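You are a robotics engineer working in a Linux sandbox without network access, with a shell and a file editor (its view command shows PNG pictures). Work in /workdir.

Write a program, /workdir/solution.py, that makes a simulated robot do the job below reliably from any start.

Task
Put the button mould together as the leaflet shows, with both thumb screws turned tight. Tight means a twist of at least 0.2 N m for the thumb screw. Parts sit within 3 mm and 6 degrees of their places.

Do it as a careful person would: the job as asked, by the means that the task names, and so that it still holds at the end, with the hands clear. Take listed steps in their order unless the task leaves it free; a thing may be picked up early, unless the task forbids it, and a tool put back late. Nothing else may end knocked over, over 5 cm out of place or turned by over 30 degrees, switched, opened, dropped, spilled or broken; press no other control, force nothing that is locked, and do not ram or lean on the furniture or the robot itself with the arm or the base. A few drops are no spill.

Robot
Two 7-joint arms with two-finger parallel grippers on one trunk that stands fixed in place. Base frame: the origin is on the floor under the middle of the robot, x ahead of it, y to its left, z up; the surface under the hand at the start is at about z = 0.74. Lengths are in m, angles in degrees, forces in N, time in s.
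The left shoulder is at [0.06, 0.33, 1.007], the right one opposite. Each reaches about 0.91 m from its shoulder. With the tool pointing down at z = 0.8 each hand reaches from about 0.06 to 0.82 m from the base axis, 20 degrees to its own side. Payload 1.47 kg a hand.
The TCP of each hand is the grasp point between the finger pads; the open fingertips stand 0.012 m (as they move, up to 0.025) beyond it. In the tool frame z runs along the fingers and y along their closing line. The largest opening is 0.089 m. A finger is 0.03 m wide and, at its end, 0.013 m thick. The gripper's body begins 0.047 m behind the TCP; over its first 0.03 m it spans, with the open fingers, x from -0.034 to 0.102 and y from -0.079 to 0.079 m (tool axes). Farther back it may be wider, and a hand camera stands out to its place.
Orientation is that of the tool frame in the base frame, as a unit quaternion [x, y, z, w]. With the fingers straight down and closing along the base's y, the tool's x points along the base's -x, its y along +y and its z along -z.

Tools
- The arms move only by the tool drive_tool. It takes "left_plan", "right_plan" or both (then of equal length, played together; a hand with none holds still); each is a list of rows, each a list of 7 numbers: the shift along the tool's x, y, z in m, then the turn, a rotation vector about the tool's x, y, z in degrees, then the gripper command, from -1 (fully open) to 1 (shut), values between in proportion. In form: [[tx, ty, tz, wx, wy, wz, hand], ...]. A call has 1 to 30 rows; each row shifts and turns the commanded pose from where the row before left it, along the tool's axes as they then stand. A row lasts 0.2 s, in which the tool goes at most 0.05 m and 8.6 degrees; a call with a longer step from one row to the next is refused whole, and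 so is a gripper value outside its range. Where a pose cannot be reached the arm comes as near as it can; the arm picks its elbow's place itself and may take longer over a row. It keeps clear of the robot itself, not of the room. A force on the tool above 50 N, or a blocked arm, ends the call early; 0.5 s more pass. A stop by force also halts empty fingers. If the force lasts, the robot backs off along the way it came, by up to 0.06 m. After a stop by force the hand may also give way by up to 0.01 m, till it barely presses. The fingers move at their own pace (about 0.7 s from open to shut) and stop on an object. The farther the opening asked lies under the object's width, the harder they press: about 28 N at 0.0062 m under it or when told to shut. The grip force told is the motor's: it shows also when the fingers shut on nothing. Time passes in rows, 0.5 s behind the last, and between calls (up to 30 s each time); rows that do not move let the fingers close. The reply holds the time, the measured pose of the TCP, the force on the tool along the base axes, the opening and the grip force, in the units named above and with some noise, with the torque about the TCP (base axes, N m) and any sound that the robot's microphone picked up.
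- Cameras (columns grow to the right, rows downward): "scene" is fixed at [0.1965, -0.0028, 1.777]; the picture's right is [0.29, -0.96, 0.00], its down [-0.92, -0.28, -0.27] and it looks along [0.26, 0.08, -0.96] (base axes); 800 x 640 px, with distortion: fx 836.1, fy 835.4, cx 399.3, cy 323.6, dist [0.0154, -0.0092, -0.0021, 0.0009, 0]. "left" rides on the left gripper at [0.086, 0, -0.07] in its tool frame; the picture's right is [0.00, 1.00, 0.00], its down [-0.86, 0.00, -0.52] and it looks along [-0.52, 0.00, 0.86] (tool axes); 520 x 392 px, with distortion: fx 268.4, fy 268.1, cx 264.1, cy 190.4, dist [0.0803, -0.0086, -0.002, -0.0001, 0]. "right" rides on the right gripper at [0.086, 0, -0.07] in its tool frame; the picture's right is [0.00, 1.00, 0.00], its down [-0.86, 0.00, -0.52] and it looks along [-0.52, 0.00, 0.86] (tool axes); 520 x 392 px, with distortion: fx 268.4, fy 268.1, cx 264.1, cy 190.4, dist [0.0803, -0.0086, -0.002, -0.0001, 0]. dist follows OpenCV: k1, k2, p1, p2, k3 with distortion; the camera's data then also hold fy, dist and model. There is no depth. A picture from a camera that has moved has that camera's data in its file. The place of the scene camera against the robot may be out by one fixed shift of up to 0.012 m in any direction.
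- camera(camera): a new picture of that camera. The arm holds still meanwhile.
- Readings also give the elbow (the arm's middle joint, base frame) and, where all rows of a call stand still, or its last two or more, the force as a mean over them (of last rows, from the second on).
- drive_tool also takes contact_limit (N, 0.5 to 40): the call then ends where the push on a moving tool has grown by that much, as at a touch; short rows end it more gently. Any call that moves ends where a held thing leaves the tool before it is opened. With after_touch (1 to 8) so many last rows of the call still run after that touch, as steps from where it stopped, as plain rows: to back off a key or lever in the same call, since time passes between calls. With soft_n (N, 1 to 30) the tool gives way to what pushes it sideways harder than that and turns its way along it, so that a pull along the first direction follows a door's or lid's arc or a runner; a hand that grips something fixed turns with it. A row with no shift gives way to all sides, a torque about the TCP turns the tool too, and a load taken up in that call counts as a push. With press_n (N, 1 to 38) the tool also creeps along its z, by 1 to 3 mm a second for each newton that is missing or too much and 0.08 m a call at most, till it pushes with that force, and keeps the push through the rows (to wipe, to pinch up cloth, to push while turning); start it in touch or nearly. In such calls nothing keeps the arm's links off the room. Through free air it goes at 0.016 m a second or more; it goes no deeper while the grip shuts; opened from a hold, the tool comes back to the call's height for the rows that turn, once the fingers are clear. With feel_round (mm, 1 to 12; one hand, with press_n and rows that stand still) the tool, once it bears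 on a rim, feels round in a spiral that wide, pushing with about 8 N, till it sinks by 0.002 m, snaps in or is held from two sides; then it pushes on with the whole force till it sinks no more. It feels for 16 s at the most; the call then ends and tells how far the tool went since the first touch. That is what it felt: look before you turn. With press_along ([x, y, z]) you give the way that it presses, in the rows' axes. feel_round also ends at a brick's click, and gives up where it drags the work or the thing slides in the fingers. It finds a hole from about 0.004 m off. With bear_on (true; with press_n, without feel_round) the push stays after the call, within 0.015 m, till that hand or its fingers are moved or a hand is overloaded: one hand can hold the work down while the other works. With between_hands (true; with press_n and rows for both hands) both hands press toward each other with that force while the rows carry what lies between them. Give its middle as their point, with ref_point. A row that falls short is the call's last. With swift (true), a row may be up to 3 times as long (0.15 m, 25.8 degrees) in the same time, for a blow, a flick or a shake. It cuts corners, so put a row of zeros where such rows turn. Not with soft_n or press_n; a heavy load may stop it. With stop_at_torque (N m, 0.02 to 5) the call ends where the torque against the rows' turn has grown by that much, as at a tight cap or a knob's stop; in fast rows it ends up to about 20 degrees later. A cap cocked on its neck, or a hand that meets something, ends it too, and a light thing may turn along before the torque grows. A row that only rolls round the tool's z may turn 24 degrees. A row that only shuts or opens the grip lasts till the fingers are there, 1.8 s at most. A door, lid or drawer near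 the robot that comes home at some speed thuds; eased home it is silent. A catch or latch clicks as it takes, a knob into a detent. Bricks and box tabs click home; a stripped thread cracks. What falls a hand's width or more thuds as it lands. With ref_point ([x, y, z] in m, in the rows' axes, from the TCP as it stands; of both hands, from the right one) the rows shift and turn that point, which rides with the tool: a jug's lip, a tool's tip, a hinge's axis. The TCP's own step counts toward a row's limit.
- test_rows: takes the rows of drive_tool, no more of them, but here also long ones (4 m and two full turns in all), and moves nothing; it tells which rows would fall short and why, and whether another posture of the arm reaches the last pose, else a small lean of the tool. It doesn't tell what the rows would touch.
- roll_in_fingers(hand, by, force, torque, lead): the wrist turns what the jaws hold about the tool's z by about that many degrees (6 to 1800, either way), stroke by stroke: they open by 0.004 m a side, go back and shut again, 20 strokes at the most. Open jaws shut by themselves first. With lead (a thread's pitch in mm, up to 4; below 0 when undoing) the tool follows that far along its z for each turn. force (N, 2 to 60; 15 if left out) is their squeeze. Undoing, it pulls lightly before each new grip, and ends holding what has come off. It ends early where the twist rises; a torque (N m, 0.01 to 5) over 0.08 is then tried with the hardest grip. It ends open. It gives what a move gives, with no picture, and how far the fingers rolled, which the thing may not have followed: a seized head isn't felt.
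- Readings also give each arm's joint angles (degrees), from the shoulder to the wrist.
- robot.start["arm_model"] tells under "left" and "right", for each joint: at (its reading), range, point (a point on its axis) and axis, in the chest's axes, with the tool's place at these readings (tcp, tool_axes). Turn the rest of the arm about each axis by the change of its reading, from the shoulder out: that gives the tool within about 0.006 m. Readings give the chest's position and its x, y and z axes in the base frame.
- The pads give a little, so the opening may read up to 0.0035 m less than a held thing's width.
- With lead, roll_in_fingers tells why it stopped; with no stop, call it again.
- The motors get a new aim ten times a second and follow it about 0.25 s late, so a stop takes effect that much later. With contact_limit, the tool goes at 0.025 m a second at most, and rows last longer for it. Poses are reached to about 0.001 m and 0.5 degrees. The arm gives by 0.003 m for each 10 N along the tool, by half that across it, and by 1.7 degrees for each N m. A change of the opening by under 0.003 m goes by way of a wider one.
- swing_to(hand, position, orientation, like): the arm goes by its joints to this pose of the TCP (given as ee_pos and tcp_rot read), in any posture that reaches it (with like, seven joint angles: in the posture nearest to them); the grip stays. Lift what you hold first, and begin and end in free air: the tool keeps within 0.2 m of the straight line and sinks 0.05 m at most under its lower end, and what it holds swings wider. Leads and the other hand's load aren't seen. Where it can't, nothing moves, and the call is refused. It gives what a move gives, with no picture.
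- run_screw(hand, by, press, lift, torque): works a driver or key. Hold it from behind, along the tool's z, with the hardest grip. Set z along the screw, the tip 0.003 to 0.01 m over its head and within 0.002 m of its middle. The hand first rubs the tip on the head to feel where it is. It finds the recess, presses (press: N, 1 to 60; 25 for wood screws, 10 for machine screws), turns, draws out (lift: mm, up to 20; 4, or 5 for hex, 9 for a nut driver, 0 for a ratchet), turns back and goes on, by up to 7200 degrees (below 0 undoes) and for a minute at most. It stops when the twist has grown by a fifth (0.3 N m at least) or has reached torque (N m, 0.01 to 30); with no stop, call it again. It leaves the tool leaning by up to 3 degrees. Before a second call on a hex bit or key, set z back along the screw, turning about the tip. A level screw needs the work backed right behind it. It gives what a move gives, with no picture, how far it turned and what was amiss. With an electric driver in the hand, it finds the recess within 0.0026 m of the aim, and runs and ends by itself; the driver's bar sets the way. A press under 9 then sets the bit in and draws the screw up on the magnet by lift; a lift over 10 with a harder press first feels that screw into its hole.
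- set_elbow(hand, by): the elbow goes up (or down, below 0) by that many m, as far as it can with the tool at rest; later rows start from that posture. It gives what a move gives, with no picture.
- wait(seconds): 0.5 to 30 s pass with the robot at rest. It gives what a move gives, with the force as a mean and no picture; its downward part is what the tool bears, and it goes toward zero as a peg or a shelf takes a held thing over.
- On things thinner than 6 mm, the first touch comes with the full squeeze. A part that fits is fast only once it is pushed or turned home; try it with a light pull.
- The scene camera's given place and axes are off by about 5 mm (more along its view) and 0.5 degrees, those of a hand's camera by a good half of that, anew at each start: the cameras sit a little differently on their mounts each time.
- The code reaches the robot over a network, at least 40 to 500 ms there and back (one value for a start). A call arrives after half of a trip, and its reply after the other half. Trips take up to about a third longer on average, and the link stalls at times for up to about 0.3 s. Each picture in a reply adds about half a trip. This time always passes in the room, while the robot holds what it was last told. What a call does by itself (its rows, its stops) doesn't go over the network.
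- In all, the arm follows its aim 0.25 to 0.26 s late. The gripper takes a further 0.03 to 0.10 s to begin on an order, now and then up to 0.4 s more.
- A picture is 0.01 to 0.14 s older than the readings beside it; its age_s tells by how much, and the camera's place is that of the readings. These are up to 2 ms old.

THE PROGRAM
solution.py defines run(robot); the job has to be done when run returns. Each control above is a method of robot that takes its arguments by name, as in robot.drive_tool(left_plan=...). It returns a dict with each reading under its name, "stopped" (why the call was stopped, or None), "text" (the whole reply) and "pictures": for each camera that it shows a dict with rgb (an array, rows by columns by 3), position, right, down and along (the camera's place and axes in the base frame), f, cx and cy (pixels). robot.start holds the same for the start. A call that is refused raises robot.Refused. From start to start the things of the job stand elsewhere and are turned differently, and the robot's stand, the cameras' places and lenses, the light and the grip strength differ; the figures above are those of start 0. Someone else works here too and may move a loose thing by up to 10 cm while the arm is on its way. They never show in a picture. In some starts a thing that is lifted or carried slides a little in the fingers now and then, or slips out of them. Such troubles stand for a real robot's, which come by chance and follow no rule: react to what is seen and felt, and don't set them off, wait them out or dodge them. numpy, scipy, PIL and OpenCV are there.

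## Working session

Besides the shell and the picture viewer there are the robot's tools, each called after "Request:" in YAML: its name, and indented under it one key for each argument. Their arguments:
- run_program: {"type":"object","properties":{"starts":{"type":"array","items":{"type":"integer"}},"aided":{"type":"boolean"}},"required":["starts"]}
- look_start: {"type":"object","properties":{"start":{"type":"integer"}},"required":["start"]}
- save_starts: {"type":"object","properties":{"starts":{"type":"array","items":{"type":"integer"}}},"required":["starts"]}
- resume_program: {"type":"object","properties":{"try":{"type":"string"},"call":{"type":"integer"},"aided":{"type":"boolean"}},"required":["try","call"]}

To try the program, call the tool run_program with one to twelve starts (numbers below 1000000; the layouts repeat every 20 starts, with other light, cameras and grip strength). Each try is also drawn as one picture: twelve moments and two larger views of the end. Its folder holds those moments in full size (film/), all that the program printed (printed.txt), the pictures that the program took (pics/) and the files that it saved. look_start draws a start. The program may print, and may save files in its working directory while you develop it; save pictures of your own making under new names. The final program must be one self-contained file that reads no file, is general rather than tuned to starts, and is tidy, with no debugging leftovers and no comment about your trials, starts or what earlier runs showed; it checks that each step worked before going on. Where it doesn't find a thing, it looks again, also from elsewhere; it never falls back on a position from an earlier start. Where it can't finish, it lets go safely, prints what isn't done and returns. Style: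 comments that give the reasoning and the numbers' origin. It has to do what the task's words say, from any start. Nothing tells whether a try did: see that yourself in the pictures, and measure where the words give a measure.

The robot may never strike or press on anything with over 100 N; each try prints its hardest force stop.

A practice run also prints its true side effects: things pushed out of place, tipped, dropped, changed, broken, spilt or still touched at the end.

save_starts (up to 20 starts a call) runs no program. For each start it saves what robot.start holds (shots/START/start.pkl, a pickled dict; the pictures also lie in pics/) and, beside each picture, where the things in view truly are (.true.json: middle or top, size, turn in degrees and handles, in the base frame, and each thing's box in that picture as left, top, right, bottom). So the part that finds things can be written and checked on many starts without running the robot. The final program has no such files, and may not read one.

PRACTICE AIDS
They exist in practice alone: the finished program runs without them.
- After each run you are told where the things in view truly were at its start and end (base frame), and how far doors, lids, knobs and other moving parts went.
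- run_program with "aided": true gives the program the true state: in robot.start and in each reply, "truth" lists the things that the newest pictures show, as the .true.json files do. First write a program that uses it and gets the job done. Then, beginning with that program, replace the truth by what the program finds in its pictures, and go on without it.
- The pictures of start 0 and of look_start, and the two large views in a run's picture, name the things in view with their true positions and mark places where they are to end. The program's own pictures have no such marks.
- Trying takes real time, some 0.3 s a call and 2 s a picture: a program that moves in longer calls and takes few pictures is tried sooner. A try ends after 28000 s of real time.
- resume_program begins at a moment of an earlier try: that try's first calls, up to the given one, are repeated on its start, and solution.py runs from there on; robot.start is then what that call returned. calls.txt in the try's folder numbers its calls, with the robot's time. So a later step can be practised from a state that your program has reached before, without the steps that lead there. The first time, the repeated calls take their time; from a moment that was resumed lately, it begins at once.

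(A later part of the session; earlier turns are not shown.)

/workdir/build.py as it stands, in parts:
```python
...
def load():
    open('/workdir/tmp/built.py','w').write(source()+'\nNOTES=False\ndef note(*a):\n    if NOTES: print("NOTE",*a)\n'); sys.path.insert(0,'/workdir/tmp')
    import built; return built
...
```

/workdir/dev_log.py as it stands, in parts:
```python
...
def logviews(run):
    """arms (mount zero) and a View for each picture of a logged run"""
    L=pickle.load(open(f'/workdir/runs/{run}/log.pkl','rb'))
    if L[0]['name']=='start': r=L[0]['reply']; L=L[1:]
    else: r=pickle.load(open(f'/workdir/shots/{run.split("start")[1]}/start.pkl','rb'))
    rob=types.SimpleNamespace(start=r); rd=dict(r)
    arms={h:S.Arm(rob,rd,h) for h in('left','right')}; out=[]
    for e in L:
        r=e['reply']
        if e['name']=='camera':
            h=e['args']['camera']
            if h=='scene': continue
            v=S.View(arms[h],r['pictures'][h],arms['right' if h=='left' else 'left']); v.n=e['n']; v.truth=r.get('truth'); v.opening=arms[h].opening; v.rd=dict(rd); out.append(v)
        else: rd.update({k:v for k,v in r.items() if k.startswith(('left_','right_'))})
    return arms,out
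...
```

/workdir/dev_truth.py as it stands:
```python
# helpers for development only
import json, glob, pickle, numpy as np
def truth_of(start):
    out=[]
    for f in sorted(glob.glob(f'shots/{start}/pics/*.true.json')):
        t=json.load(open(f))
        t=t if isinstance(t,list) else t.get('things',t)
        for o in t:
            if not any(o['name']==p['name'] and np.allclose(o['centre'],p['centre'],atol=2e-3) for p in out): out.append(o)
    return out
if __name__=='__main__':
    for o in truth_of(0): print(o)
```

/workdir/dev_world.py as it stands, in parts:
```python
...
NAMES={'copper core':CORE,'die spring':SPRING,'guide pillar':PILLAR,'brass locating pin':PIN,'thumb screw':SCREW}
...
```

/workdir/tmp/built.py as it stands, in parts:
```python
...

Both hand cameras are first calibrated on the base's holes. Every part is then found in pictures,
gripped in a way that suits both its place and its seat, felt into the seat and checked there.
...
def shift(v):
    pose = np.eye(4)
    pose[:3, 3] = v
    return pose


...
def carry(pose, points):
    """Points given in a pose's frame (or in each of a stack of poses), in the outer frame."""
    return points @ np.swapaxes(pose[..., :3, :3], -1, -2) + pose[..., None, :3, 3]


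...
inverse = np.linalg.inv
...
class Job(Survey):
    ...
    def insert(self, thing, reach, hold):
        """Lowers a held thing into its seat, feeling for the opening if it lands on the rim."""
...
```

```bash
cd /workdir; cat > tmp/t21.py <<'E'
import sys,glob; sys.path.insert(0,'/workdir')
from dev_world import *
rows=[]
for f in sorted(glob.glob(f'runs/{sys.argv[1]}_*/log.pkl')):
    L=pickle.load(open(f,'rb'))
    for e in L:
        if e['name']=='swing_to':
            h=e['args']['hand']; j=np.array(e['reply'][h+'_joint angles']); l=np.array(e['args']['like'])
            rows.append((f.split('/')[1],e['n'],h,l,j,e['reply']['stopped']))
print(L[0]['reply']['arm_model']['left']['range'])
l=np.array([r[3] for r in rows]); j=np.array([r[4] for r in rows]); print(len(rows)); print(j.min(0),j.max(0))
d=abs(l-j); d[:,0]=abs(l[:,0]+l[:,2]-j[:,0]-j[:,2]) 
for r,dd in zip(rows,d):
    if max(dd[[0,1,3,4,5,6]])>8 or r[3][3]>155 or r[5]: print(r[0],r[1],r[2],np.round(r[3]),np.round(r[4]),(r[5] or '')[:40])
E
python3 tmp/t21.py 013; grep -h REFUSED runs/013*/trace.txt
```

```text
[[-175.0, 175.0], [-116.0, 118.0], [-175.0, 175.0], [-3.0, 181.0], [-175.0, 175.0], [-95.0, 178.0], [-175.0, 175.0]]
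747
[ -70.1  -89.3  -60.1   55.3  -82.6  -24.2 -160.2] [ 73.8  49.9  58.2 168.2  63.3 122.3 162.7]
013_start0 27 right [ 29. -60.   0. 155. -17.  58.  35.] [ 27. -60.   1. 156. -16.  58.  33.] 
013_start0 32 left [ -0. -67.   0. 159.   0.  57.  -0.] [ -1. -68.   0. 159.   1.  57.  -1.] 
013_start0 290 left [ -1. -36.  12. 160.   9.  55. -42.] [ -0. -36.  11. 160.   8.  55. -41.] 
013_start0 374 right [ 28. -18.  12. 168.  13. -24.  -4.] [ 26. -19.  13. 168.  12. -24.  -2.] 
013_start0 387 left [ 23. -32.  25. 161. -20.  46. -85.] [ 24. -32.  24. 161. -21.  46. -84.] 
013_start0 399 left [ 18. -17.  25. 166.  13. -24.   1.] [ 19. -16.  24. 166.  15. -24.  -1.] 
013_start11 27 right [ 60. -80.   0. 158. -27.  86.  58.] [ 57. -81.   1. 158. -25.  85.  56.] 
013_start11 32 left [  0. -95.   0. 162.  -0.  82.   0.] [  9. -51.  -1. 148.  56.  42. -57.] stopped (left hand): the arm was blocked
013_start13 26 right [ 29. -61.   0. 156. -17.  59.  34.] [ 28. -61.   1. 156. -16.  58.  33.] 
013_start13 31 left [ -0. -68.   0. 159.   0.  58.   0.] [ -0. -68.   0. 159.   0.  58.  -0.] 
013_start13 41 left [-16. -75.   0. 160.   9.  65. -17.] [-15. -75.  -0. 160.   8.  65. -17.] 
013_start13 43 left [  1. -71.  25. 156.  17.  63.  13.] [  2. -71.  25. 156.  17.  63.  13.] 
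013_start13 53 right [-16. -75.   0. 160.   9.  65. -18.] [-15. -75.  -1. 160.   8.  65. -16.] 
013_start13 160 left [ -0. -68.   0. 159.   0.  58.   0.] [ -0. -68.   0. 159.   0.  58.  -0.] 
013_start13 167 right [ 11. -63.  12. 156.   1.  57.  19.] [ 10. -63.  13. 156.   2.  57.  18.] 
013_start13 173 right [-16. -75.   0. 160.   9.  65. -18.] [-15. -75.  -1. 160.   8.  65. -17.] 
013_start13 184 left [-16. -75.   0. 160.   9.  65. -17.] [-15. -75.  -0. 160.   8.  65. -17.] 
013_start13 186 left [  1. -71.  25. 156.  17.  63.  13.] [  2. -71.  24. 156.  16.  63.  14.] 
013_start13 329 left [ -4. -35.  25. 158.  17.  56. 127.] [ -4. -35.  25. 158.  17.  55. 127.] 
013_start13 416 right [ 29. -25.   0. 159.  40.  38.  91.] [ 30. -25.  -1. 159.  39.  38.  91.] 
013_start13 430 right [ 28. -18.  12. 168.  13. -24.  -3.] [ 26. -19.  13. 168.  12. -23.  -2.] 
013_start13 454 left [ 18. -17.  25. 166.  13. -24.   0.] [ 16. -17.  25. 166.  11. -24.   2.] 
013_start17 27 right [ 60. -79.   0. 158. -27.  86.  58.] [ 57. -80.   1. 158. -25.  84.  56.] 
013_start17 32 left [ -0. -95.   0. 162.   0.  82.  -0.] [  9. -50.  -0. 148.  56.  42. -57.] stopped (left hand): the arm was blocked
013_start2 31 left [-22. -78.   0. 161.  12.  69. -23.] [-21. -79.  -0. 161.  11.  69. -23.] 
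013_start2 62 left [ 16. -40.   0. 159.  -0.  61. -74.] [ 17. -40.  -1. 160.  -1.  61. -74.] 
013_start2 285 left [ -59.  -35.   40.  157.   11.   46. -120.] [ -54.  -33.   36.  157.    6.   45. -117.] 
013_start3 26 right [ 17. -74.  12. 159.  -0.  66.  23.] [ 16. -74.  13. 159.   0.  66.  23.] 
013_start3 31 left [-28. -84.  12. 160.  25.  75. -24.] [-26. -84.  11. 161.  23.  74. -22.] 
013_start3 41 left [-25. -87.   0. 162.  13.  77. -24.] [-24. -87.  -0. 162.  12.  76. -23.] 
013_start3 43 left [  5. -82.  25. 157.  17.  73.  15.] [  6. -82.  25. 157.  17.  73.  16.] 
013_start3 52 right [-25. -87.   0. 161.  13.  77. -25.] [-26. -87.   0. 162.  14.  77. -26.] 
013_start3 323 left [ -0. -39.  12. 160.  -1.  70. -36.] [  1. -40.  11. 160.  -2.  70. -36.] 
013_start3 368 right [  3. -31.   0. 155.  -0.  55.   2.] [  2. -30.   1. 155.   1.  56.   1.] 
013_start5 25 right [ 43. -70.  12. 156. -12.  73.  50.] [ 42. -70.  12. 156. -12.  73.  50.] 
013_start5 30 left [-38. -89.   0. 161.  19.  83. -36.] [-35. -89.  -1. 161.  17.  82. -34.] 
013_start5 32 left [  1. -84.  25. 157.  36.  75. -20.] [  2. -83.  25. 157.  35.  74. -18.] 
013_start5 39 left [ 20. -34.  12. 155.   8.  58. -19.] [ 20. -34.  12. 155.   8.  59. -20.] 
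013_start5 148 left [ 19. -38.   0. 156.  -0.  62. -41.] [ 19. -38.  -0. 156.   0.  62. -41.] 
013_start5 173 left [ 10. -41.   0. 158.  -0.  63. -50.] [ 11. -41.  -1. 158.  -1.  63. -50.] 
013_start5 195 left [ -0. -42.   0. 158.  -0.  63. -45.] [  0. -42.  -0. 158.  -0.  63. -45.] 
013_start5 218 left [-11. -40.   0. 158.  -0.  63. -41.] [ -9. -40.  -2. 158.  -1.  63. -40.] 
013_start5 267 left [  1. -84.  25. 157.  36.  75. -20.] [  3. -83.  24. 158.  34.  74. -18.] 
013_start5 269 left [-38. -89.   0. 161.  19.  83. -36.] [-36. -89.  -1. 161.  17.  82. -34.] 
013_start5 274 right [ 43. -70.  12. 156. -12.  73.  50.] [ 43. -70.  12. 156. -12.  73.  50.] 
013_start5 301 left [ 31. -42.  12. 164.   9.  58. -40.] [ 31. -42.  11. 164.   9.  58. -40.] 
013_start7 27 right [ 17. -73.  12. 158.  -1.  65.  24.] [ 17. -73.  12. 159.  -0.  65.  24.] 
013_start7 32 left [ -0. -81.   0. 161.   0.  68.  -0.] [ -1. -80.   0. 161.   1.  68.  -0.] 
013_start7 84 left [  9. -45.  12. 161.   9.  64. -46.] [ 10. -45.  11. 162.   9.  64. -46.] 
013_start8 33 left [-11. -62. -12. 156.  -1.  56. -19.] [-11. -62. -12. 156.  -1.  56. -19.] 
013_start8 41 left [ 11. -75.   0. 160.  -7.  64.  13.] [ 11. -75.   0. 160.  -6.  64.  12.] 
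013_start8 43 left [-25. -62. -12. 155.   7.  60. -35.] [-24. -62. -13. 155.   6.  60. -35.] 
013_start8 58 right [ 23. -72.   0. 159. -13.  64.  25.] [ 23. -72.   0. 160. -13.  64.  26.] 
013_start8 314 left [-10. -36.   0. 161.   0.  55. -55.] [ -8. -36.  -2. 161.  -1.  55. -55.] 
013_start8 322 left [-29. -60.   0. 155.  17.  58. -34.] [-27. -60.  -1. 155.  16.  58. -33.] 
013_start8 337 left [ -6. -31.  12. 157.   8.  53.   0.] [ -6. -31.  12. 157.   8.  54.  -0.] 
  REFUSED swing_to it found no way there; nothing moved
  REFUSED swing_to it found no way there; nothing moved
  REFUSED swing_to it found no way there; nothing moved
```

```bash
cd /workdir; for s in 1 4 5 8 10 13; do echo "=== $s"; grep -B12 -A1 TROUBLE runs/013_start$s/trace.txt | cut -c1-260; done
```

```text
=== 1
  #65 swing_to right t=155.7 [ 601.2 -153.9  919.7] F [0.5, 0.5, -0.3] o 0.0488 {} |  
  #66 camera right
NOTE check core [ 600.81 -154.28  740.  ] [-1.1   0.35  0.  ] 0.97
  #67 drive_tool right t=157.9 [ 598.7 -153.8  837.1] F [-1.3, -0.1, -0.1] o 0.0488 {} |  
  #68 camera right
NOTE check core [ 599.71 -153.93  740.  ] [-0.63 -0.31  0.  ] 0.95
  #69 drive_tool right t=161.1 [ 599.9 -154.9  794.2] F [0.0, -0.3, 0.2] o 0.0488 {'contact_limit': 8} |  
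  #70 drive_tool right t=162.6 [ 599.3 -154.2  794.3] F [-1.0, 1.2, 0.5] o 0.0268 {} |  
NOTE hold [ 0.21  0.07 -0.48] [[-0.9999998662129129, 0.0, -0.0005172757061478363, -0.00021261900534780463], [0.0, 0.9999999999999999, 0.0, 0.0], [0.0005172757061478363, 0.0, -0.9999998662129129, 0.054300000000000105], [0.0, 0.0, 0.0, 1.0]]
  #71 camera right
  #72 drive_tool right t=164.7 [ 599.5 -154.9  818.6] F [0.0, 0.6, -2.6] o 0.0268 {} |  
  #73 drive_tool right t=167.3 [ 599.3 -154.3  919.5] F [0.0, 0.4, 0.0] o 0.0001 {} | stopped in row 4 (right hand): the held thing left the tool; the commanded pose is now the measured one {'heard': 'thud'}
NOTE TROUBLE the fingers stand 0 mm apart and do not hold the core
  #74 drive_tool left t=168.3 [ 300.   300.  1079.1] F [0.5, -0.1, -0.1] o 0.0887 {} | stopped in row 1 (right hand): the held thing left the tool; the commanded pose is now the measured one 
--
  #303 drive_tool left t=569.5 [444.6 250.7 895.1] F [-0.2, 0.5, -1.1] o 0.0204 {} |  
  #304 camera left
  #305 swing_to left t=572.6 [583.6 -73.4 910.9] F [0.1, -0.1, -0.3] o 0.0204 {} |  
  #306 drive_tool left t=573.9 [583.7 -73.  879.1] F [-0.1, 0.7, -0.1] o 0.0204 {} |  
  #307 camera left
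  #308 drive_tool left t=576.2 [584.6 -73.5 867.2] F [0.7, -0.6, 0.6] o 0.0204 {'contact_limit': 5} | stopped in row 3 (left hand): the force on the tool changed by as much as was asked; the commanded pose now lies on the row's line, as far along as the tool g
NOTE left over [ 0.96  0.03 56.1 ]
  #309 drive_tool left t=593.7 [587.8 -73.6 867.1] F [-0.8, 0.4, 2.5] o 0.0204 {'press_n': 3, 'feel_round': 3} |  {'the left tool went since the first touch': [0.0027, 0.0001, 0.0001]}
NOTE left over [ 4.16 -0.07 56.  ]
  #310 drive_tool left t=610.7 [590.9 -69.3 867.2] F [-0.6, -0.2, 2.9] o 0.0204 {'press_n': 3, 'feel_round': 5} |  {'the left tool went since the first touch': [0.0028, 0.0046, 0.0001]}
NOTE left over [ 7.26  4.23 56.1 ]
  #311 camera left
NOTE TROUBLE the spring stops 56 mm short of its seat
  #312 camera left
=== 4
  #268 drive_tool left t=382.9 [579.5  55.4 831.3] F [0.1, -0.1, 0.2] o 0.0285 {} |  
  #269 drive_tool left t=384.2 [576.3  57.9 909.1] F [-0.2, -0.1, -1.5] o 0.0285 {} |  
  #270 camera left
NOTE seated spring 1.0025321934972187 0.86
NOTE plan spring left [(0, np.float64(0.4), np.float64(0.043)), (0, np.float64(1.1), np.float64(0.029))]
  #271 drive_tool left t=386.8 [575.9  57.6 909. ] F [-0.5, 0.2, 0.2] o 0.0422 {} |  
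  #272 swing_to left t=388.4 [558.9 355.7 895.7] F [-0.3, -0.2, 0.9] o 0.0422 {} |  
  #273 camera left
NOTE check spring [559.31 355.17 740.  ] [-0.26  1.37  0.  ] 0.79
  #274 drive_tool left t=390.5 [556.9 355.7 792.9] F [-0.9, -0.4, 0.6] o 0.0422 {} |  
  #275 camera left
NOTE check spring [559.05 356.54 740.  ] [0. 0. 0.] 0.0
NOTE TROUBLE the spring is not seen where it was
  #276 drive_tool left t=391.9 [557.1 355.6 793.4] F [0.1, -0.5, 0.1] o 0.0505 {} |  
=== 5
  #253 drive_tool left t=372.1 [379.6 105.2 810.5] F [0.0, 0.9, 0.5] o 0.0217 {'contact_limit': 5} | stopped in row 8 (left hand): the force on the tool changed by as much as was asked; the commanded pose now lies on the row's line, as far along as the tool go
NOTE left over [-0.04 -0.62 -0.2 ]
  #254 drive_tool left t=373.2 [379.6 105.2 810.5] F [-0.4, -0.2, 0.5] o 0.0285 {} |  
  #255 drive_tool left t=374.5 [380.  105.9 830.6] F [-0.6, 0.4, -0.3] o 0.0285 {} |  
  #256 drive_tool left t=375.8 [380.3 106.  911.1] F [0.0, -0.1, 0.0] o 0.0285 {} |  
  #257 camera left
NOTE seated spring 2.6711564777704977 0.73
NOTE plan spring left [(0, np.float64(0.1), np.float64(0.043)), (0, np.float64(0.9), np.float64(0.029))]
  #258 drive_tool left t=378.8 [380.  105.9 910.6] F [-0.3, 0.2, -0.9] o 0.0423 {} |  
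  #259 swing_to left t=380.1 [471.4 158.  895.5] F [-0.4, 0.4, -0.6] o 0.0423 {} |  
  #260 camera left
NOTE check spring [471.02 157.47 740.  ] [-2.23 -0.48  0.  ] 0.41
NOTE TROUBLE the spring is not seen where it was
  #261 drive_tool left t=381.7 [471.3 157.4 895.9] F [-0.1, 0.3, 1.1] o 0.0502 {} |  
=== 8
  #310 drive_tool left t=474.5 [481.1  23.  830.8] F [-0.6, -0.6, 0.1] o 0.0296 {} |  
  #311 drive_tool left t=475.7 [479.8  22.6 911.4] F [0.2, -0.6, -0.2] o 0.0291 {} |  
  #312 camera left
NOTE seated spring -1.7406560882896605 0.81
NOTE plan spring left [(0, np.float64(0.3), np.float64(0.043)), (0, np.float64(0.9), np.float64(0.029))]
  #313 drive_tool left t=478.0 [480.1  22.4 911.3] F [0.8, 0.6, -0.1] o 0.0433 {} |  
  #314 swing_to left t=480.6 [327.8 378.2 895.9] F [0.1, -0.6, 0.6] o 0.0433 {} |  
  #315 camera left
NOTE check spring [327.3  378.99 740.  ] [-0.1  0.1  0. ] 0.8
  #316 drive_tool left t=482.3 [327.5 378.8 794.6] F [0.0, 0.0, -0.2] o 0.0433 {} |  
  #317 camera left
NOTE check spring [327.19 379.09 740.  ] [0. 0. 0.] 0.0
NOTE TROUBLE the spring is not seen where it was
  #318 drive_tool left t=484.3 [327.8 378.8 794.8] F [1.0, -0.8, 0.2] o 0.0511 {} |  
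--
  #347 camera left
  #348 swing_to left t=536.6 [399.8 155.6 910.9] F [-0.1, -1.2, 0.1] o 0.0208 {} |  
  #349 drive_tool left t=537.6 [400.5 158.1 880.6] F [0.2, 0.7, 0.5] o 0.0208 {} |  
  #350 camera left
  #351 drive_tool left t=538.6 [399.  156.3 879.3] F [0.8, -0.3, -0.9] o 0.0208 {} |  
  #352 drive_tool left t=540.0 [398.5 155.8 867.6] F [0.0, -0.4, 1.0] o 0.0208 {'contact_limit': 5} | stopped in row 2 (left hand): the force on the tool changed by as much as was asked; the commanded pose now lies on the row's line, as far along as the tool g
NOTE left over [-0.87 -0.84 55.9 ]
  #353 drive_tool left t=557.0 [401.6 156.8 867.6] F [-2.1, 0.3, 3.3] o 0.0208 {'press_n': 3, 'feel_round': 3} |  {'the left tool went since the first touch': [0.0023, 0.0004, 0.0001]}
NOTE left over [ 2.23  0.16 55.9 ]
  #354 drive_tool left t=573.9 [397.2 159.1 867.6] F [0.1, -1.0, 2.7] o 0.0208 {'press_n': 3, 'feel_round': 5} |  {'the left tool went since the first touch': [-0.0045, 0.0023, -0.0001]}
NOTE left over [-2.17  2.46 55.9 ]
  #355 camera left
NOTE TROUBLE the spring stops 56 mm short of its seat
  #356 camera left
=== 10
  #259 drive_tool left t=368.8 [579.3  59.1 834.2] F [-1.2, 0.3, -0.8] o 0.0292 {} |  
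  #260 drive_tool left t=370.1 [579.6  58.8 912.4] F [0.1, 0.3, -0.1] o 0.0292 {} |  
  #261 camera left
NOTE seated spring 0.3635450247578831 0.9
NOTE plan spring left [(0, np.float64(0.2), np.float64(0.043)), (0, np.float64(1.2), np.float64(0.029))]
  #262 drive_tool left t=372.4 [579.7  58.4 912.4] F [0.4, -0.2, -0.7] o 0.0431 {} |  
  #263 swing_to left t=374.9 [446.7 285.1 896.3] F [0.5, 0.9, -0.2] o 0.0431 {} |  
  #264 camera left
NOTE check spring [445.78 286.04 740.  ] [-0.92 -0.28  0.  ] 0.82
  #265 drive_tool left t=377.5 [443.1 286.7 793.8] F [-0.3, 0.1, 1.0] o 0.0431 {} |  
  #266 camera left
NOTE check spring [444.86 285.76 740.  ] [0. 0. 0.] 0.0
NOTE TROUBLE the spring is not seen where it was
  #267 drive_tool left t=378.8 [443.2 286.6 793.9] F [0.0, 0.6, 0.2] o 0.0513 {} |  
=== 13
  #146 drive_tool left t=237.4 [416.6 -42.  847.2] F [-0.1, 0.5, -1.9] o 0.0263 {} |  
  #147 camera left
  #148 drive_tool left t=238.3 [416.4 -41.8 847.1] F [0.3, -0.2, -2.3] o 0.0263 {} |  
  #149 drive_tool left t=239.1 [416.1 -40.3 847. ] F [-0.1, 0.4, -2.6] o 0.0263 {} |  
  #150 drive_tool left t=239.8 [417.  -40.6 846.7] F [-0.2, -0.2, -2.6] o 0.0263 {} |  
  #151 drive_tool left t=241.9 [415.5 -41.3 818.8] F [0.6, 1.0, -2.1] o 0.0263 {'contact_limit': 5} | stopped in row 4 (left hand): the force on the tool changed by as much as was asked; the commanded pose now lies on the row's line, as far along as the tool g
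NOTE left over [-0.58 -0.25  3.8 ]
  #152 drive_tool left t=242.9 [414.5 -41.7 819.1] F [0.6, 0.0, 0.2] o 0.0351 {} |  
  #153 drive_tool left t=244.1 [415.1 -40.2 838.5] F [-0.9, -0.3, -1.0] o 0.0351 {} |  
  #154 drive_tool left t=245.2 [415.5 -39.1 919.6] F [0.0, 0.7, 0.0] o 0.0351 {} |  
  #155 camera left
NOTE seated core -0.12174522598507043 0.71
NOTE TROUBLE no locating pin was found
  #156 drive_tool left t=246.6 [415.5 -39.3 919.3] F [0.9, 0.2, 0.2] o 0.089 {} |  
```

```bash
cd /workdir; cat > tmp/pics.py <<'E'
"""pics.py out run:n run:n ... -> montage of logged pictures"""
import sys,pickle,cv2,numpy as np
out=sys.argv[1]; ims=[]; cache={}
cols=3
for a in sys.argv[2:]:
    run,ns=a.split(':'); 
    if run not in cache: cache[run]={e['n']:e for e in pickle.load(open(f'/workdir/runs/{run}/log.pkl','rb'))}
    for n in ns.split(','):
        e=cache[run][int(n)]; im=np.ascontiguousarray(e['reply']['pictures'][e['args']['camera']]['rgb'][...,::-1]); im=cv2.resize(im,(520,392))
        cv2.putText(im,f'{run} #{n}',(4,16),0,.5,(0,255,255),1); ims.append(im)
while len(ims)%cols: ims.append(0*ims[0])
cv2.imwrite(out,np.vstack([np.hstack(ims[i:i+cols]) for i in range(0,len(ims),cols)]))
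E
python3 tmp/pics.py tmp/a.png 013_start1:301,304,307,311 013_start8:344,347,350,355 013_start4:275; sed -n '/#294 /,/#304 /p' runs/013_start1/trace.txt | cut -c1-200;  sed -n '/#336 /,/#348 /p' runs/013_start8/trace.txt | cut -c1-200
```

```text
  #294 drive_tool left t=558.8 [445.3 250.3 793.6] F [-0.5, 0.6, 0.4] o 0.0424 {} |  
  #295 camera left
NOTE check spring [444.82 251.79 740.  ] [ 0.2  -0.86  0.  ] 0.69
  #296 drive_tool left t=560.5 [445.1 250.3 793.8] F [-0.4, -0.9, 0.1] o 0.0424 {} |  
  #297 drive_tool left t=561.5 [445.2 251.6 793.9] F [-0.1, 0.6, -0.2] o 0.0424 {} |  
  #298 drive_tool left t=562.6 [445.2 251.4 793.9] F [0.1, -0.2, -0.5] o 0.0424 {} |  
  #299 drive_tool left t=564.3 [444.4 250.4 771. ] F [-0.1, -0.5, -0.6] o 0.0424 {'contact_limit': 8} |  
  #300 drive_tool left t=565.8 [444.4 250.4 771.1] F [-0.5, -1.2, 0.4] o 0.0204 {} |  
NOTE hold [ 0.35  0.73 -0.12] [[-0.9999992618404197, 0.0, 0.0012150385245055144, -0.00035443519570738287], [0.0, 1.0, 0.0, 0.0], [-0.0012150385245055144, 0.0, -0.9999992618404197, 0.03110000000000005]
  #301 camera left
  #302 drive_tool left t=567.7 [443.4 250.9 795.6] F [-0.7, 1.1, -0.2] o 0.0204 {} |  
  #303 drive_tool left t=569.5 [444.6 250.7 895.1] F [-0.2, 0.5, -1.1] o 0.0204 {} |  
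  #304 camera left
  #336 swing_to right t=525.1 [ 331.1 -421.1 1080.4] F [-0.2, -0.3, 1.1] o 0.0889 {} |  
  #337 swing_to left t=526.6 [352.9 297.7 895.4] F [0.9, -0.5, 0.2] o 0.0431 {} |  
  #338 camera left
NOTE check spring [352.57 297.68 740.  ] [-3.89  0.08  0.  ] 0.62
  #339 drive_tool left t=528.3 [350.2 298.2 793.2] F [-0.5, 0.0, -0.4] o 0.0431 {} |  
  #340 camera left
NOTE check spring [348.68 297.76 740.  ] [-0.2  -0.14  0.  ] 0.51
  #341 drive_tool left t=529.5 [348.4 298.  793.8] F [-0.6, -0.5, -0.5] o 0.0431 {} |  
  #342 drive_tool left t=531.0 [347.7 297.  771.7] F [0.3, 0.2, 0.9] o 0.0431 {'contact_limit': 8} |  
  #343 drive_tool left t=532.2 [347.7 297.  771.7] F [-0.3, 1.0, -0.2] o 0.0208 {} |  
NOTE hold [-0.78  0.62 -0.72] [[-0.9999919841469952, 0.0, 0.004003953265923081, 0.0007752370074302053], [0.0, 0.9999999999999999, 0.0, 0.0], [-0.004003953265923081, 0.0, -0.9999919841469952, 0.0317000
  #344 camera left
  #345 drive_tool left t=533.6 [346.9 295.9 797.9] F [0.1, -0.1, 0.5] o 0.0208 {} |  
  #346 drive_tool left t=535.0 [347.2 297.7 894.9] F [0.2, -0.1, -0.6] o 0.0208 {} |  
  #347 camera left
  #348 swing_to left t=536.6 [399.8 155.6 910.9] F [-0.1, -1.2, 0.1] o 0.0208 {} |  
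```

View /workdir/tmp/a.png

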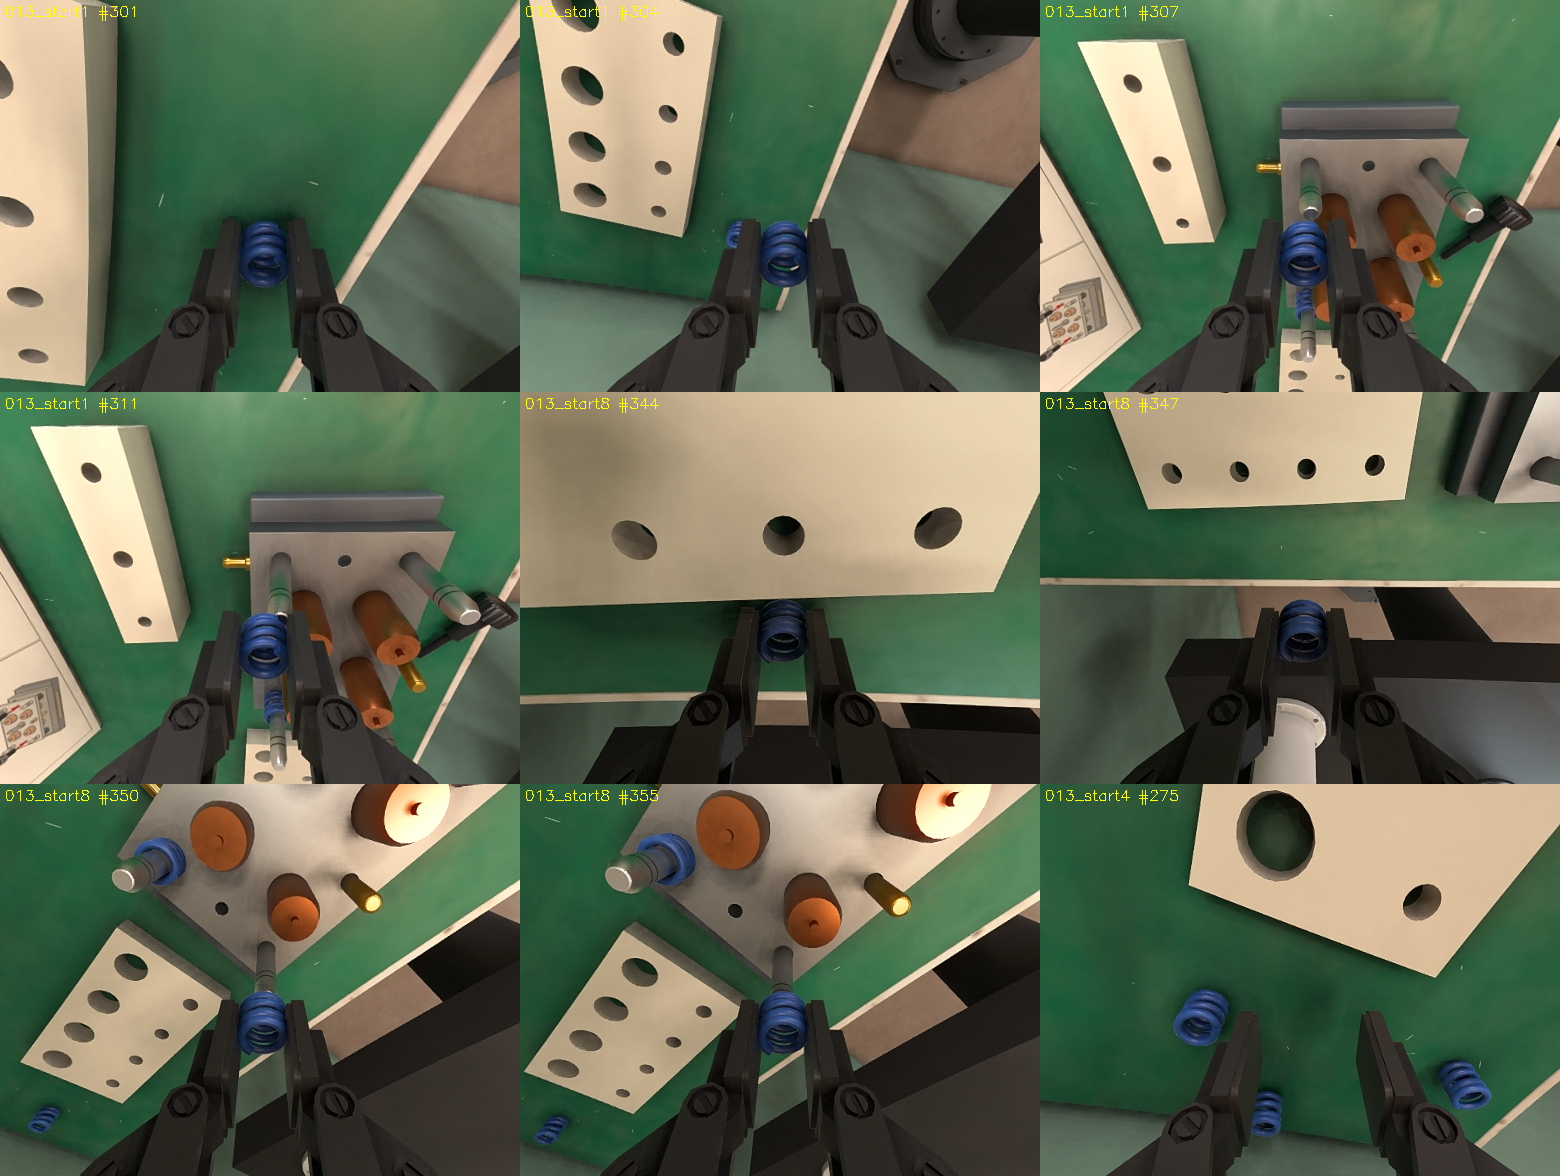

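```bash
cd /workdir; cat > tmp/t22.py <<'E'
import sys,glob; sys.path.insert(0,'/workdir')
from dev_world import *
# for each camera picture while holding: the true middle of the held thing in the tool frame
for run in sys.argv[1:]:
    L=pickle.load(open(f'runs/{run}/log.pkl','rb')); rd=dict(L[0]['reply']); print(run); last=None; line=''
    for e in L[1:]:
        r=e['reply']
        if e['name']!='camera': rd.update({k:v for k,v in r.items() if k.startswith(('left_','right_'))}); continue
        h=e['args']['camera']
        if rd[h+'_gripper_force']<5: 
            if line: print(line); line=''
            continue
        T=shift(rd[h+'_ee_pos']); T[:3,:3]=Rotation.from_quat(rd[h+'_tcp_rot']).as_matrix()
        c=[(np.linalg.norm(np.array(o['centre'])-T[:3,3]),o) for o in r['truth'] if o['name'] in NAMES or o['name']=='stripper plate']
        if not c: continue
        d,o=min(c,key=lambda x:x[0])
        if not line: line=f"{o['name'][-6:]:7}{h[0]} #{e['n']}"
        line+=' '+str(np.round(carry(inverse(T),np.array([o['centre']]))[0]*1000,1))
E
python3 tmp/t22.py 013_start1 013_start8 013_start13; python3 - <<'E'
import pickle
L=pickle.load(open('/workdir/runs/013_start1/log.pkl','rb'))
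e=[e for e in L if e['n']==307][0]
for o in e['reply']['truth']: print(o)
E
```

```text
013_start1
r core l #48 [-0.3  0.5 20.1] [-0.5  0.1 20.5] [-0.2  0.  20.9]
r core r #71 [ 0.7  0.2 20.3]
r core r #98 [ 1.4 -0.2 19.9] [ 1.  -0.2 20.5] [ 1.9  0.1 20.5]
r core l #122 [ 0.4 -0.3 19.7] [ 0.9  0.4 20.1] [-0.2  0.5 20.9]
r core l #145 [ 0.4  0.3 20.1] [-0.2 -0.3 21.3] [ 0.   0.3 20.7]
ng pin r #169 [ 2.6 -0.  40.4] [ 2.7  0.4 39.9] [ 1.6 -0.1 42.1]
pillar l #190 [-0.6  0.5 26.6] [ 0.2  0.  25.4] [ 0.2 -0.5 27.1]
pillar l #211 [-1.2  0.1 27.1] [-0.6 -0.5 26.7] [ 0.   0.1 27. ]
pillar l #234 [ 1.5 -0.6 27.5] [ 1.5 -0.1 27.8] [ 1.4  0.3 27.7]
pillar l #255 [-0.9 -0.4 27.1] [-0.4  0.1 26.1] [-0.6  0.1 29.2]
spring l #278 [ 0.2 -0.1 19.5] [-0.  -1.2 18.9] [-0.5 -0.3 20.3]
013_start8
r core l #74 [ 0.4 -0.4 20. ] [ 0.9 -0.1 19.4] [ 0.3 -0.1 19.9]
r core l #96 [ 0.7 -0.5 20.6] [ 0.7  0.2 21.2] [ 0.3 -0.9 21.1]
r core l #118 [ 1.1 -0.1 17.9] [ 1.2 -0.5 17.4] [ 0.5  0.  18.9]
r core l #141 [-0.4  0.1 20. ] [-0.8  0.6 20.2] [-1.8  0.1 21.4]
ng pin l #161 [ 1.   0.  38.6] [ 1.1  0.5 38. ] [ 0.4 -0.4 39.1]
pillar l #182 [ 1.3  0.4 27.8] [ 1.7  0.1 27.4] [ 0.7 -0.1 27.9]
pillar l #203 [ 0.2  0.5 25.7] [-0.   0.2 25.5] [-0.3  0.4 25.3]
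pillar l #227 [-0.1  0.1 28.9] [ 1.1 -0.5 29.2] [ 1.1  0.1 29.3]
pillar l #251 [ 1.5 -0.2 27.4] [ 1.8 -0.3 27.3] [ 0.9 -0.5 26.9]
spring l #277 [-1.2  0.2 20.6] [-0.8 -0.2 20.3] [-1.1 -0.1 20.8]
spring l #298 [-0.4  0.3 20. ] [ 0.2 -1.2 18.6] [ 0.5  0.2 19.3]
013_start13
r core l #75 [ 0.9 -0.  19.5] [ 0.8  0.2 20. ] [ 1.2 -0.5 19.3]
r core l #96 [ 0.7  0.2 20.3] [ 0.7 -0.3 19.4] [ 0.9  0.2 19.3]
r core l #120 [ 1.5  0.1 19.7] [ 1.2  0.5 19.3] [ 1.4 -0.2 20.1]
r core l #140 [ 0.1 -0.6 21. ] [ 0.7  0.5 25.1] [ 0.2 -0.2 25.2]
ng pin l #206 [ 2.6  0.3 39.5] [ 3.2 -0.2 39.3] [ 2.1  0.2 39.4]
pillar l #228 [ 2.1  0.3 28.1] [ 2.5  0.3 27.3] [ 2.2 -0.5 28.1]
pillar l #250 [ 0.9 -0.  27.9] [ 0.7 -0.3 27.9] [ 0.6  0.5 28. ]
pillar l #271 [ 0.2 -0.3 26.7] [-0.2 -0.1 26.5] [ 0.2 -0.3 26.5]
pillar l #294 [ 0.9 -0.  28.1] [ 0.6  0.5 27.3] [ 0.4 -0.2 28. ]
spring l #315 [ 1.3 -0.  19.9] [ 1.4  0.  19.1] [ 1.6 -0.4 20.3]
spring l #338 [ 1.6 -0.3 20.8] [ 1.3  0.5 22.4] [ 0.8 -0.3 22.9]
spring l #359 [ 2.2 -0.1 19.8] [ 1.6 -0.6 19.3] [ 2.  -0.1 20.3]
spring l #380 [-0.1  0.1 19.5] [-0.3  0.9 19.2] [-0.4  0.1 19.3]
 plate r #402 [-0.3 -0.2 19.3] [-0.9  0.1 18.5] [-0.3 -0.1 20.1]
 screw r #425 [-18.4  -0.2  36.6] [-18.4   0.1  36.9] [-19.2  -0.   37. ]
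 screw l #449 [-20.3  -0.1  37.4] [-20.7   0.4  36. ] [-20.6   0.5  37.1]
{'name': 'guide pillar', 'centre': [0.5, -0.076, 0.798], 'size': [0.012, 0.012, 0.076], 'yaw': 32.0, 'tilt': 0, 'foot_top_z': [0.76, 0.836]}
{'name': 'copper core', 'centre': [0.516, 0.021, 0.793], 'size': [0.027, 0.027, 0.067], 'yaw': 110.0, 'tilt': 0, 'foot_top_z': [0.76, 0.827]}
{'name': 'guide pillar', 'centre': [0.5, 0.056, 0.798], 'size': [0.012, 0.012, 0.076], 'yaw': 61.0, 'tilt': 0, 'foot_top_z': [0.76, 0.836]}
{'name': 'copper core', 'centre': [0.564, 0.021, 0.793], 'size': [0.027, 0.027, 0.067], 'yaw': 94.0, 'tilt': 0, 'foot_top_z': [0.76, 0.827]}
{'name': 'die spring', 'centre': [0.58, 0.057, 0.791], 'size': [0.022, 0.021, 0.022], 'yaw': 115.0, 'tilt': 0, 'foot_top_z': [0.78, 0.802]}
{'name': 'guide pillar', 'centre': [0.58, -0.076, 0.798], 'size': [0.012, 0.012, 0.076], 'yaw': 76.0, 'tilt': 0, 'foot_top_z': [0.76, 0.836]}
{'name': 'copper core', 'centre': [0.516, -0.041, 0.793], 'size': [0.027, 0.027, 0.067], 'yaw': -154.0, 'tilt': 0, 'foot_top_z': [0.76, 0.827]}
{'name': 'die spring', 'centre': [0.584, -0.072, 0.859], 'size': [0.022, 0.021, 0.022], 'yaw': -127.0, 'tilt': 0, 'foot_top_z': [0.848, 0.87]}
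{'name': 'guide pillar', 'centre': [0.58, 0.056, 0.798], 'size': [0.012, 0.012, 0.076], 'yaw': 15.0, 'tilt': 0, 'foot_top_z': [0.76, 0.836]}
{'name': 'copper core', 'centre': [0.564, -0.041, 0.793], 'size': [0.027, 0.027, 0.067], 'yaw': 58.0, 'tilt': 0, 'foot_top_z': [0.76, 0.827]}
{'name': 'die spring', 'centre': [0.807, 0.398, 0.751], 'size': [0.022, 0.021, 0.022], 'yaw': 117.0, 'tilt': 0, 'foot_top_z': [0.74, 0.762]}
{'name': 'brass locating pin', 'centre': [0.496, -0.01, 0.791], 'size': [0.01, 0.01, 0.062], 'yaw': 147.0, 'tilt': 0, 'foot_top_z': [0.76, 0.822]}
{'name': 'stripper plate', 'centre': [0.515, -0.295, 0.777], 'size': [0.164, 0.112, 0.045], 'yaw': -62.0, 'tilt': 0, 'foot_top_z': [0.754, 0.799]}
{'name': 'thumb screw', 'centre': [0.674, -0.22, 0.75], 'size': [0.028, 0.028, 0.08], 'yaw': 4.0, 'tilt': 81, 'foot_top_z': [0.73, 0.77]}
{'name': 'thumb screw', 'centre': [0.427, 0.009, 0.75], 'size': [0.028, 0.028, 0.08], 'yaw': -26.0, 'tilt': 81, 'foot_top_z': [0.728, 0.772]}
{'name': 'mould block', 'centre': [0.551, -0.01, 0.76], 'size': [0.2, 0.142, 0.04], 'yaw': -90.0, 'tilt': 0, 'foot_top_z': [0.74, 0.78]}
```

```bash
cd /workdir; for s in 0 1 2 3 4 5 7 8 10 13; do echo "=== $s"; grep -E "NOTE (left over|seated|tight|plan)" runs/013_start$s/trace.txt | python3 -c "
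import sys,re
out=''
for l in sys.stdin:
    l=l[5:].strip()
    if l.startswith('plan'): out+='\n'+re.sub(r'np.float64|[\(\)\[\],]','',l[5:])+' | '
    elif l.startswith('left over'): out+=re.sub(r'\s+',' ',l[10:])
    elif l.startswith('seated plate'): out+=l[12:]
    else: out+=' => %.1f %s'%(float(l.split()[-2]),l.split()[-1])
print(out)"; done > tmp/o.txt; awk '/^===/ || /\]\[/ || /screw/ || /plate/' tmp/o.txt
```

```text
=== 0
core left 0 1.7 0.049 0 0.6 0.035 | [-1.3 0.43 19.7 ][ 0.8 -0.37 0. ] => 0.0 0.93
pillar left 0 0.2 0.034 0 0.3 0.02 | [ 0.87 -0.95 18.7 ][ 0.57 -0.75 0. ] => 0.0 0.83
pillar left 0 0.2 0.034 0 0.3 0.02 | [-1.73 -0.57 19.9 ][-0.23 0.23 0. ] => 1.4 0.88
stripper plate right 0 0.3 0.03 0 0.2 0.016 | [-0.49 0.62 0. ] [-0.12  0.79  0.97] 0.18942244091072497 0.81
thumb screw right 27 0.8 0.05 54 0.7 0.036000000000000004 | [-0.39 -0.47 -1.85] => -3.4 0.81
thumb screw left 27 1.3 0.05 54 0.7 0.036000000000000004 | [-0.48 -1.66 27.81][-0.18 -0.06 -1.79] => -0.1 0.95 => -1.6 0.73 => -1.5 0.77 => -1.5 0.79
=== 1
core left 0 0.2 0.049 0 0.1 0.035 | [ 0.26 0.04 19.9 ][ 0.96 -4.16 11.8 ][-1.74 -2.06 0.1 ] => 3.7 0.22
core right 0 0.3 0.049 0 0.1 0.035 | [-0.2 0.09 20.2 ][-2.6 -2.01 2. ] => 3.8 0.46
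core left 0 0.3 0.049 0 0.2 0.035 | [ 0.13 -0.1 20. ][-2.87 -1.5 0. ] => 3.0 0.2
core left 0 0.1 0.049 0 0.1 0.035 | [ 0.28 -0.26 20. ][-3.72 -2.06 -0.1 ] => -1.9 0.11
locating pin right 0 0.4 0.032 0 1.5 0.018000000000000002 | [-0.15 0.16 21.2 ][-2.55 -0.34 3.4 ] => -3.3 0.38
pillar left 0 0.3 0.034 0 0.2 0.02 | [ 0.65 -0.63 19.9 ][-1.65 -1.93 0.1 ] => 0.4 0.21
pillar left 0 0.2 0.034 0 0.3 0.02 | [ 0.66 -0.9 20. ][-2.84 -2.7 -0. ] => 0.3 0.16
pillar left 0 0.3 0.034 0 0.1 0.02 | [ 0.62 -0.07 19.9 ][-2.08 -0.77 -0.1 ] => -0.3 0.3
pillar left 0 0.2 0.034 0 0.2 0.02 | [ 0.25 -0.23 20.9 ][-2.85 -0.73 0.9 ] => -1.6 0.16
spring left 0 0.1 0.043 0 0.8 0.029 | [ 0.45 -0.18 56. ][-2.05 -1.18 0.8 ] => -1.3 0.29
spring left 0 0.2 0.043 0 1.1 0.029 | [ 0.96 0.03 56.1 ][ 4.16 -0.07 56. ][ 7.26 4.23 56.1 ]
=== 2
core left 0 0.5 0.049 0 0.2 0.035 | [-0.25 0.34 18.8 ][-0.15 0.74 0.3 ] => -0.1 0.99
stripper plate right 0 0.3 0.03 0 0.2 0.016 | [0.03 0.18 0.1 ] [ 0.06 -0.03  0.09] 0.04376109459292106 0.81
thumb screw left 15 0.3 0.05 66 0.9 0.036000000000000004 | [ 0.11 0.55 -0.74] => -0.9 0.41
thumb screw right 15 0.4 0.05 66 1.0 0.036000000000000004 | 
thumb screw right 0 2.0 0.05 0 0.4 0.036000000000000004 | 
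thumb screw right 15 0.2 0.05 66 1.0 0.036000000000000004 | [ 0.18 0.1 -0.84] => -1.0 0.38 => -1.7 0.75 => 0.3 0.82 => 1.4 0.79
=== 3
core left 0 0.4 0.049 0 0.2 0.035 | [-1.4 0.06 18.7 ][-0.9 2.16 0.1 ] => 2.4 0.97
core left 0 1.2 0.049 0 0.2 0.035 | [ 0.19 -0.15 19. ][ 1.89 -1.15 9.4 ][ 0.49 0.75 -0.1 ] => 2.8 0.83
pillar left 0 0.3 0.034 0 0.3 0.02 | [-0.35 -0.34 19.7 ][0.15 1.26 0. ] => 2.4 0.89
pillar left 0 0.3 0.034 0 0.4 0.02 | [ 0.06 0.27 20. ][ 0.46 1.07 -0. ] => 2.5 0.84
stripper plate right 0 0.2 0.03 0 0.3 0.016 | [ 0.06 -0.4 0.2 ] [ 0.62  0.17 -0.35] 0.07419128908817883 0.8
thumb screw left 27 1.2 0.05 54 0.7 0.036000000000000004 | [-0.4 -0.05 -0.03] => -0.1 0.6
thumb screw left 27 0.8 0.05 54 0.7 0.036000000000000004 | [ 0.1 -0.06 -0.69] => -3.9 0.88 => 0.2 0.87 => 0.2 0.74 => -0.2 0.79
=== 4
pillar left 0 0.1 0.034 0 0.2 0.02 | [-0.12 0.23 18.4 ][-0.32 0.23 -0.3 ] => -0.9 0.67
stripper plate right 0 0.2 0.03 0 0.3 0.016 | [ 0.2 0.35 -0.2 ] [0.73 0.42 0.32] 0.48074720842549135 0.81
thumb screw right 15 0.4 0.05 66 0.8 0.036000000000000004 | [-0.21 0.22 -0.73] => -1.4 0.5
thumb screw left 27 1.1 0.05 54 0.4 0.036000000000000004 | [-0.44 0.19 -2.09] => -2.6 0.73 => -0.5 0.79 => -1.6 0.75 => -0.5 0.78
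=== 5
core left 0 0.2 0.049 0 0.1 0.035 | [ 0.09 -0.32 18.7 ][ 0.29 -0.22 0. ] => -0.2 0.92
locating pin left 0 0.1 0.032 0 1.5 0.018000000000000002 | [ 0.35 -0.68 20.6 ][-0.15 -0.08 1.2 ] => 0.2 0.96
stripper plate right 0 0.3 0.03 0 0.2 0.016 | [-0.36 0.13 0. ] [ 0.14 -0.17 -0.14] 0.08662402012919915 0.81
thumb screw left 27 1.1 0.05 54 0.5 0.036000000000000004 | [-0.02 0.21 -1.91] => -2.9 0.82
thumb screw left 27 1.3 0.05 54 0.6 0.036000000000000004 | [ 0.09 -0.02 -0.76] => -1.2 0.71 => -1.2 0.7 => -1.8 0.81 => -1.3 0.75
=== 7
locating pin left 0 0.1 0.032 0 1.5 0.018000000000000002 | [-0.8 -0.85 19.4 ][ 0. -0.15 -0.4 ] => 0.5 0.87
pillar left 0 0.5 0.034 0 0.3 0.02 | [ 0.52 -1.06 20. ][-0.08 0.54 -0. ] => 1.9 0.8
pillar left 0 0.4 0.034 0 0.2 0.02 | [ 0.32 -1.07 19.7 ][ 0.62 0.33 -0.3 ] => 1.8 0.72
stripper plate right 0 0.2 0.03 0 0.2 0.016 | [ 0.46 -0.47 0.2 ] [ 0.52 -0.62  0.15] 0.1609598779208591 0.8
thumb screw right 27 1.0 0.05 54 0.8 0.036000000000000004 | [ 0.03 -0.11 -3.65] => -0.6 0.88
thumb screw left 27 1.1 0.05 54 0.6 0.036000000000000004 | [-0.93 0.67 29.59][-0.83 -0.23 -0.21] => -1.2 0.9 => -1.4 0.81 => 0.7 0.68 => 1.1 0.84
=== 8
core left 0 0.1 0.049 0 0.1 0.035 | [-0.94 -1.39 19. ][-0.24 0.01 0.2 ] => -0.3 0.95
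locating pin left 0 0.2 0.032 0 1.5 0.018000000000000002 | [ 0.76 -0.74 19.3 ][-1.04 -0.94 -0.2 ] => 1.8 0.96
pillar left 0 0.1 0.034 0 0.2 0.02 | [ 0.53 0.23 18.3 ][ 0.13 -0.47 0. ] => 1.6 0.83
pillar left 0 0.1 0.034 0 0.2 0.02 | [-0.57 -1.24 19.9 ][ 0.13 -0.44 0. ] => 0.6 0.86
spring left 0 0.4 0.043 0 1.0 0.029 | [-0.87 -0.84 55.9 ][ 2.23 0.16 55.9 ][-2.17 2.46 55.9 ]
=== 10
core left 15 0.7 0.049 15 0.3 0.035 | [ 0.36 -0.76 18.2 ][-0.74 -0.86 0. ] => -0.7 0.97
pillar left 0 0.1 0.034 0 0.2 0.02 | [ 0.67 0.04 18.4 ][ 0.17 0.54 -0.3 ] => 0.8 0.89
stripper plate right 0 0.3 0.03 0 0.2 0.016 | [ 0.16 -0.61 -0.3 ] [ 0.98 -0.38  0.66] 0.41527459864158145 0.81
thumb screw left 27 1.4 0.042 54 0.5 0.036000000000000004 | [-0.17 -0.17 -2.35] => -1.1 0.74
thumb screw left 27 1.2 0.05 54 0.6 0.036000000000000004 | [ 0.13 -0.19 -2.14] => -5.3 0.84 => -1.9 0.75 => -2.1 0.83 => -1.8 0.78
=== 13
core left 0 0.1 0.049 0 0.1 0.035 | [-0.11 0.05 18.4 ][-0.91 0.85 -0.1 ] => 0.6 0.98
pillar left 0 0.1 0.034 0 0.2 0.02 | [ 1.08 -0.43 19.6 ][-0.32 -0.43 -0.1 ] => 0.2 0.8
stripper plate right 0 0.3 0.03 0 0.2 0.016 | [-0.11 0.72 0.2 ] [0.33 0.76 1.04] 0.06802208882778296 0.81
thumb screw right 27 1.6 0.042 54 0.5 0.036000000000000004 | [ 0.04 -0.24 -2.45] => -3.2 0.86
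thumb screw left 27 1.0 0.05 54 0.7 0.036000000000000004 | [-0.15 0.19 -1.78] => -6.6 0.84 => -0.7 0.84 => -0.8 0.78 => -2.4 0.8
```

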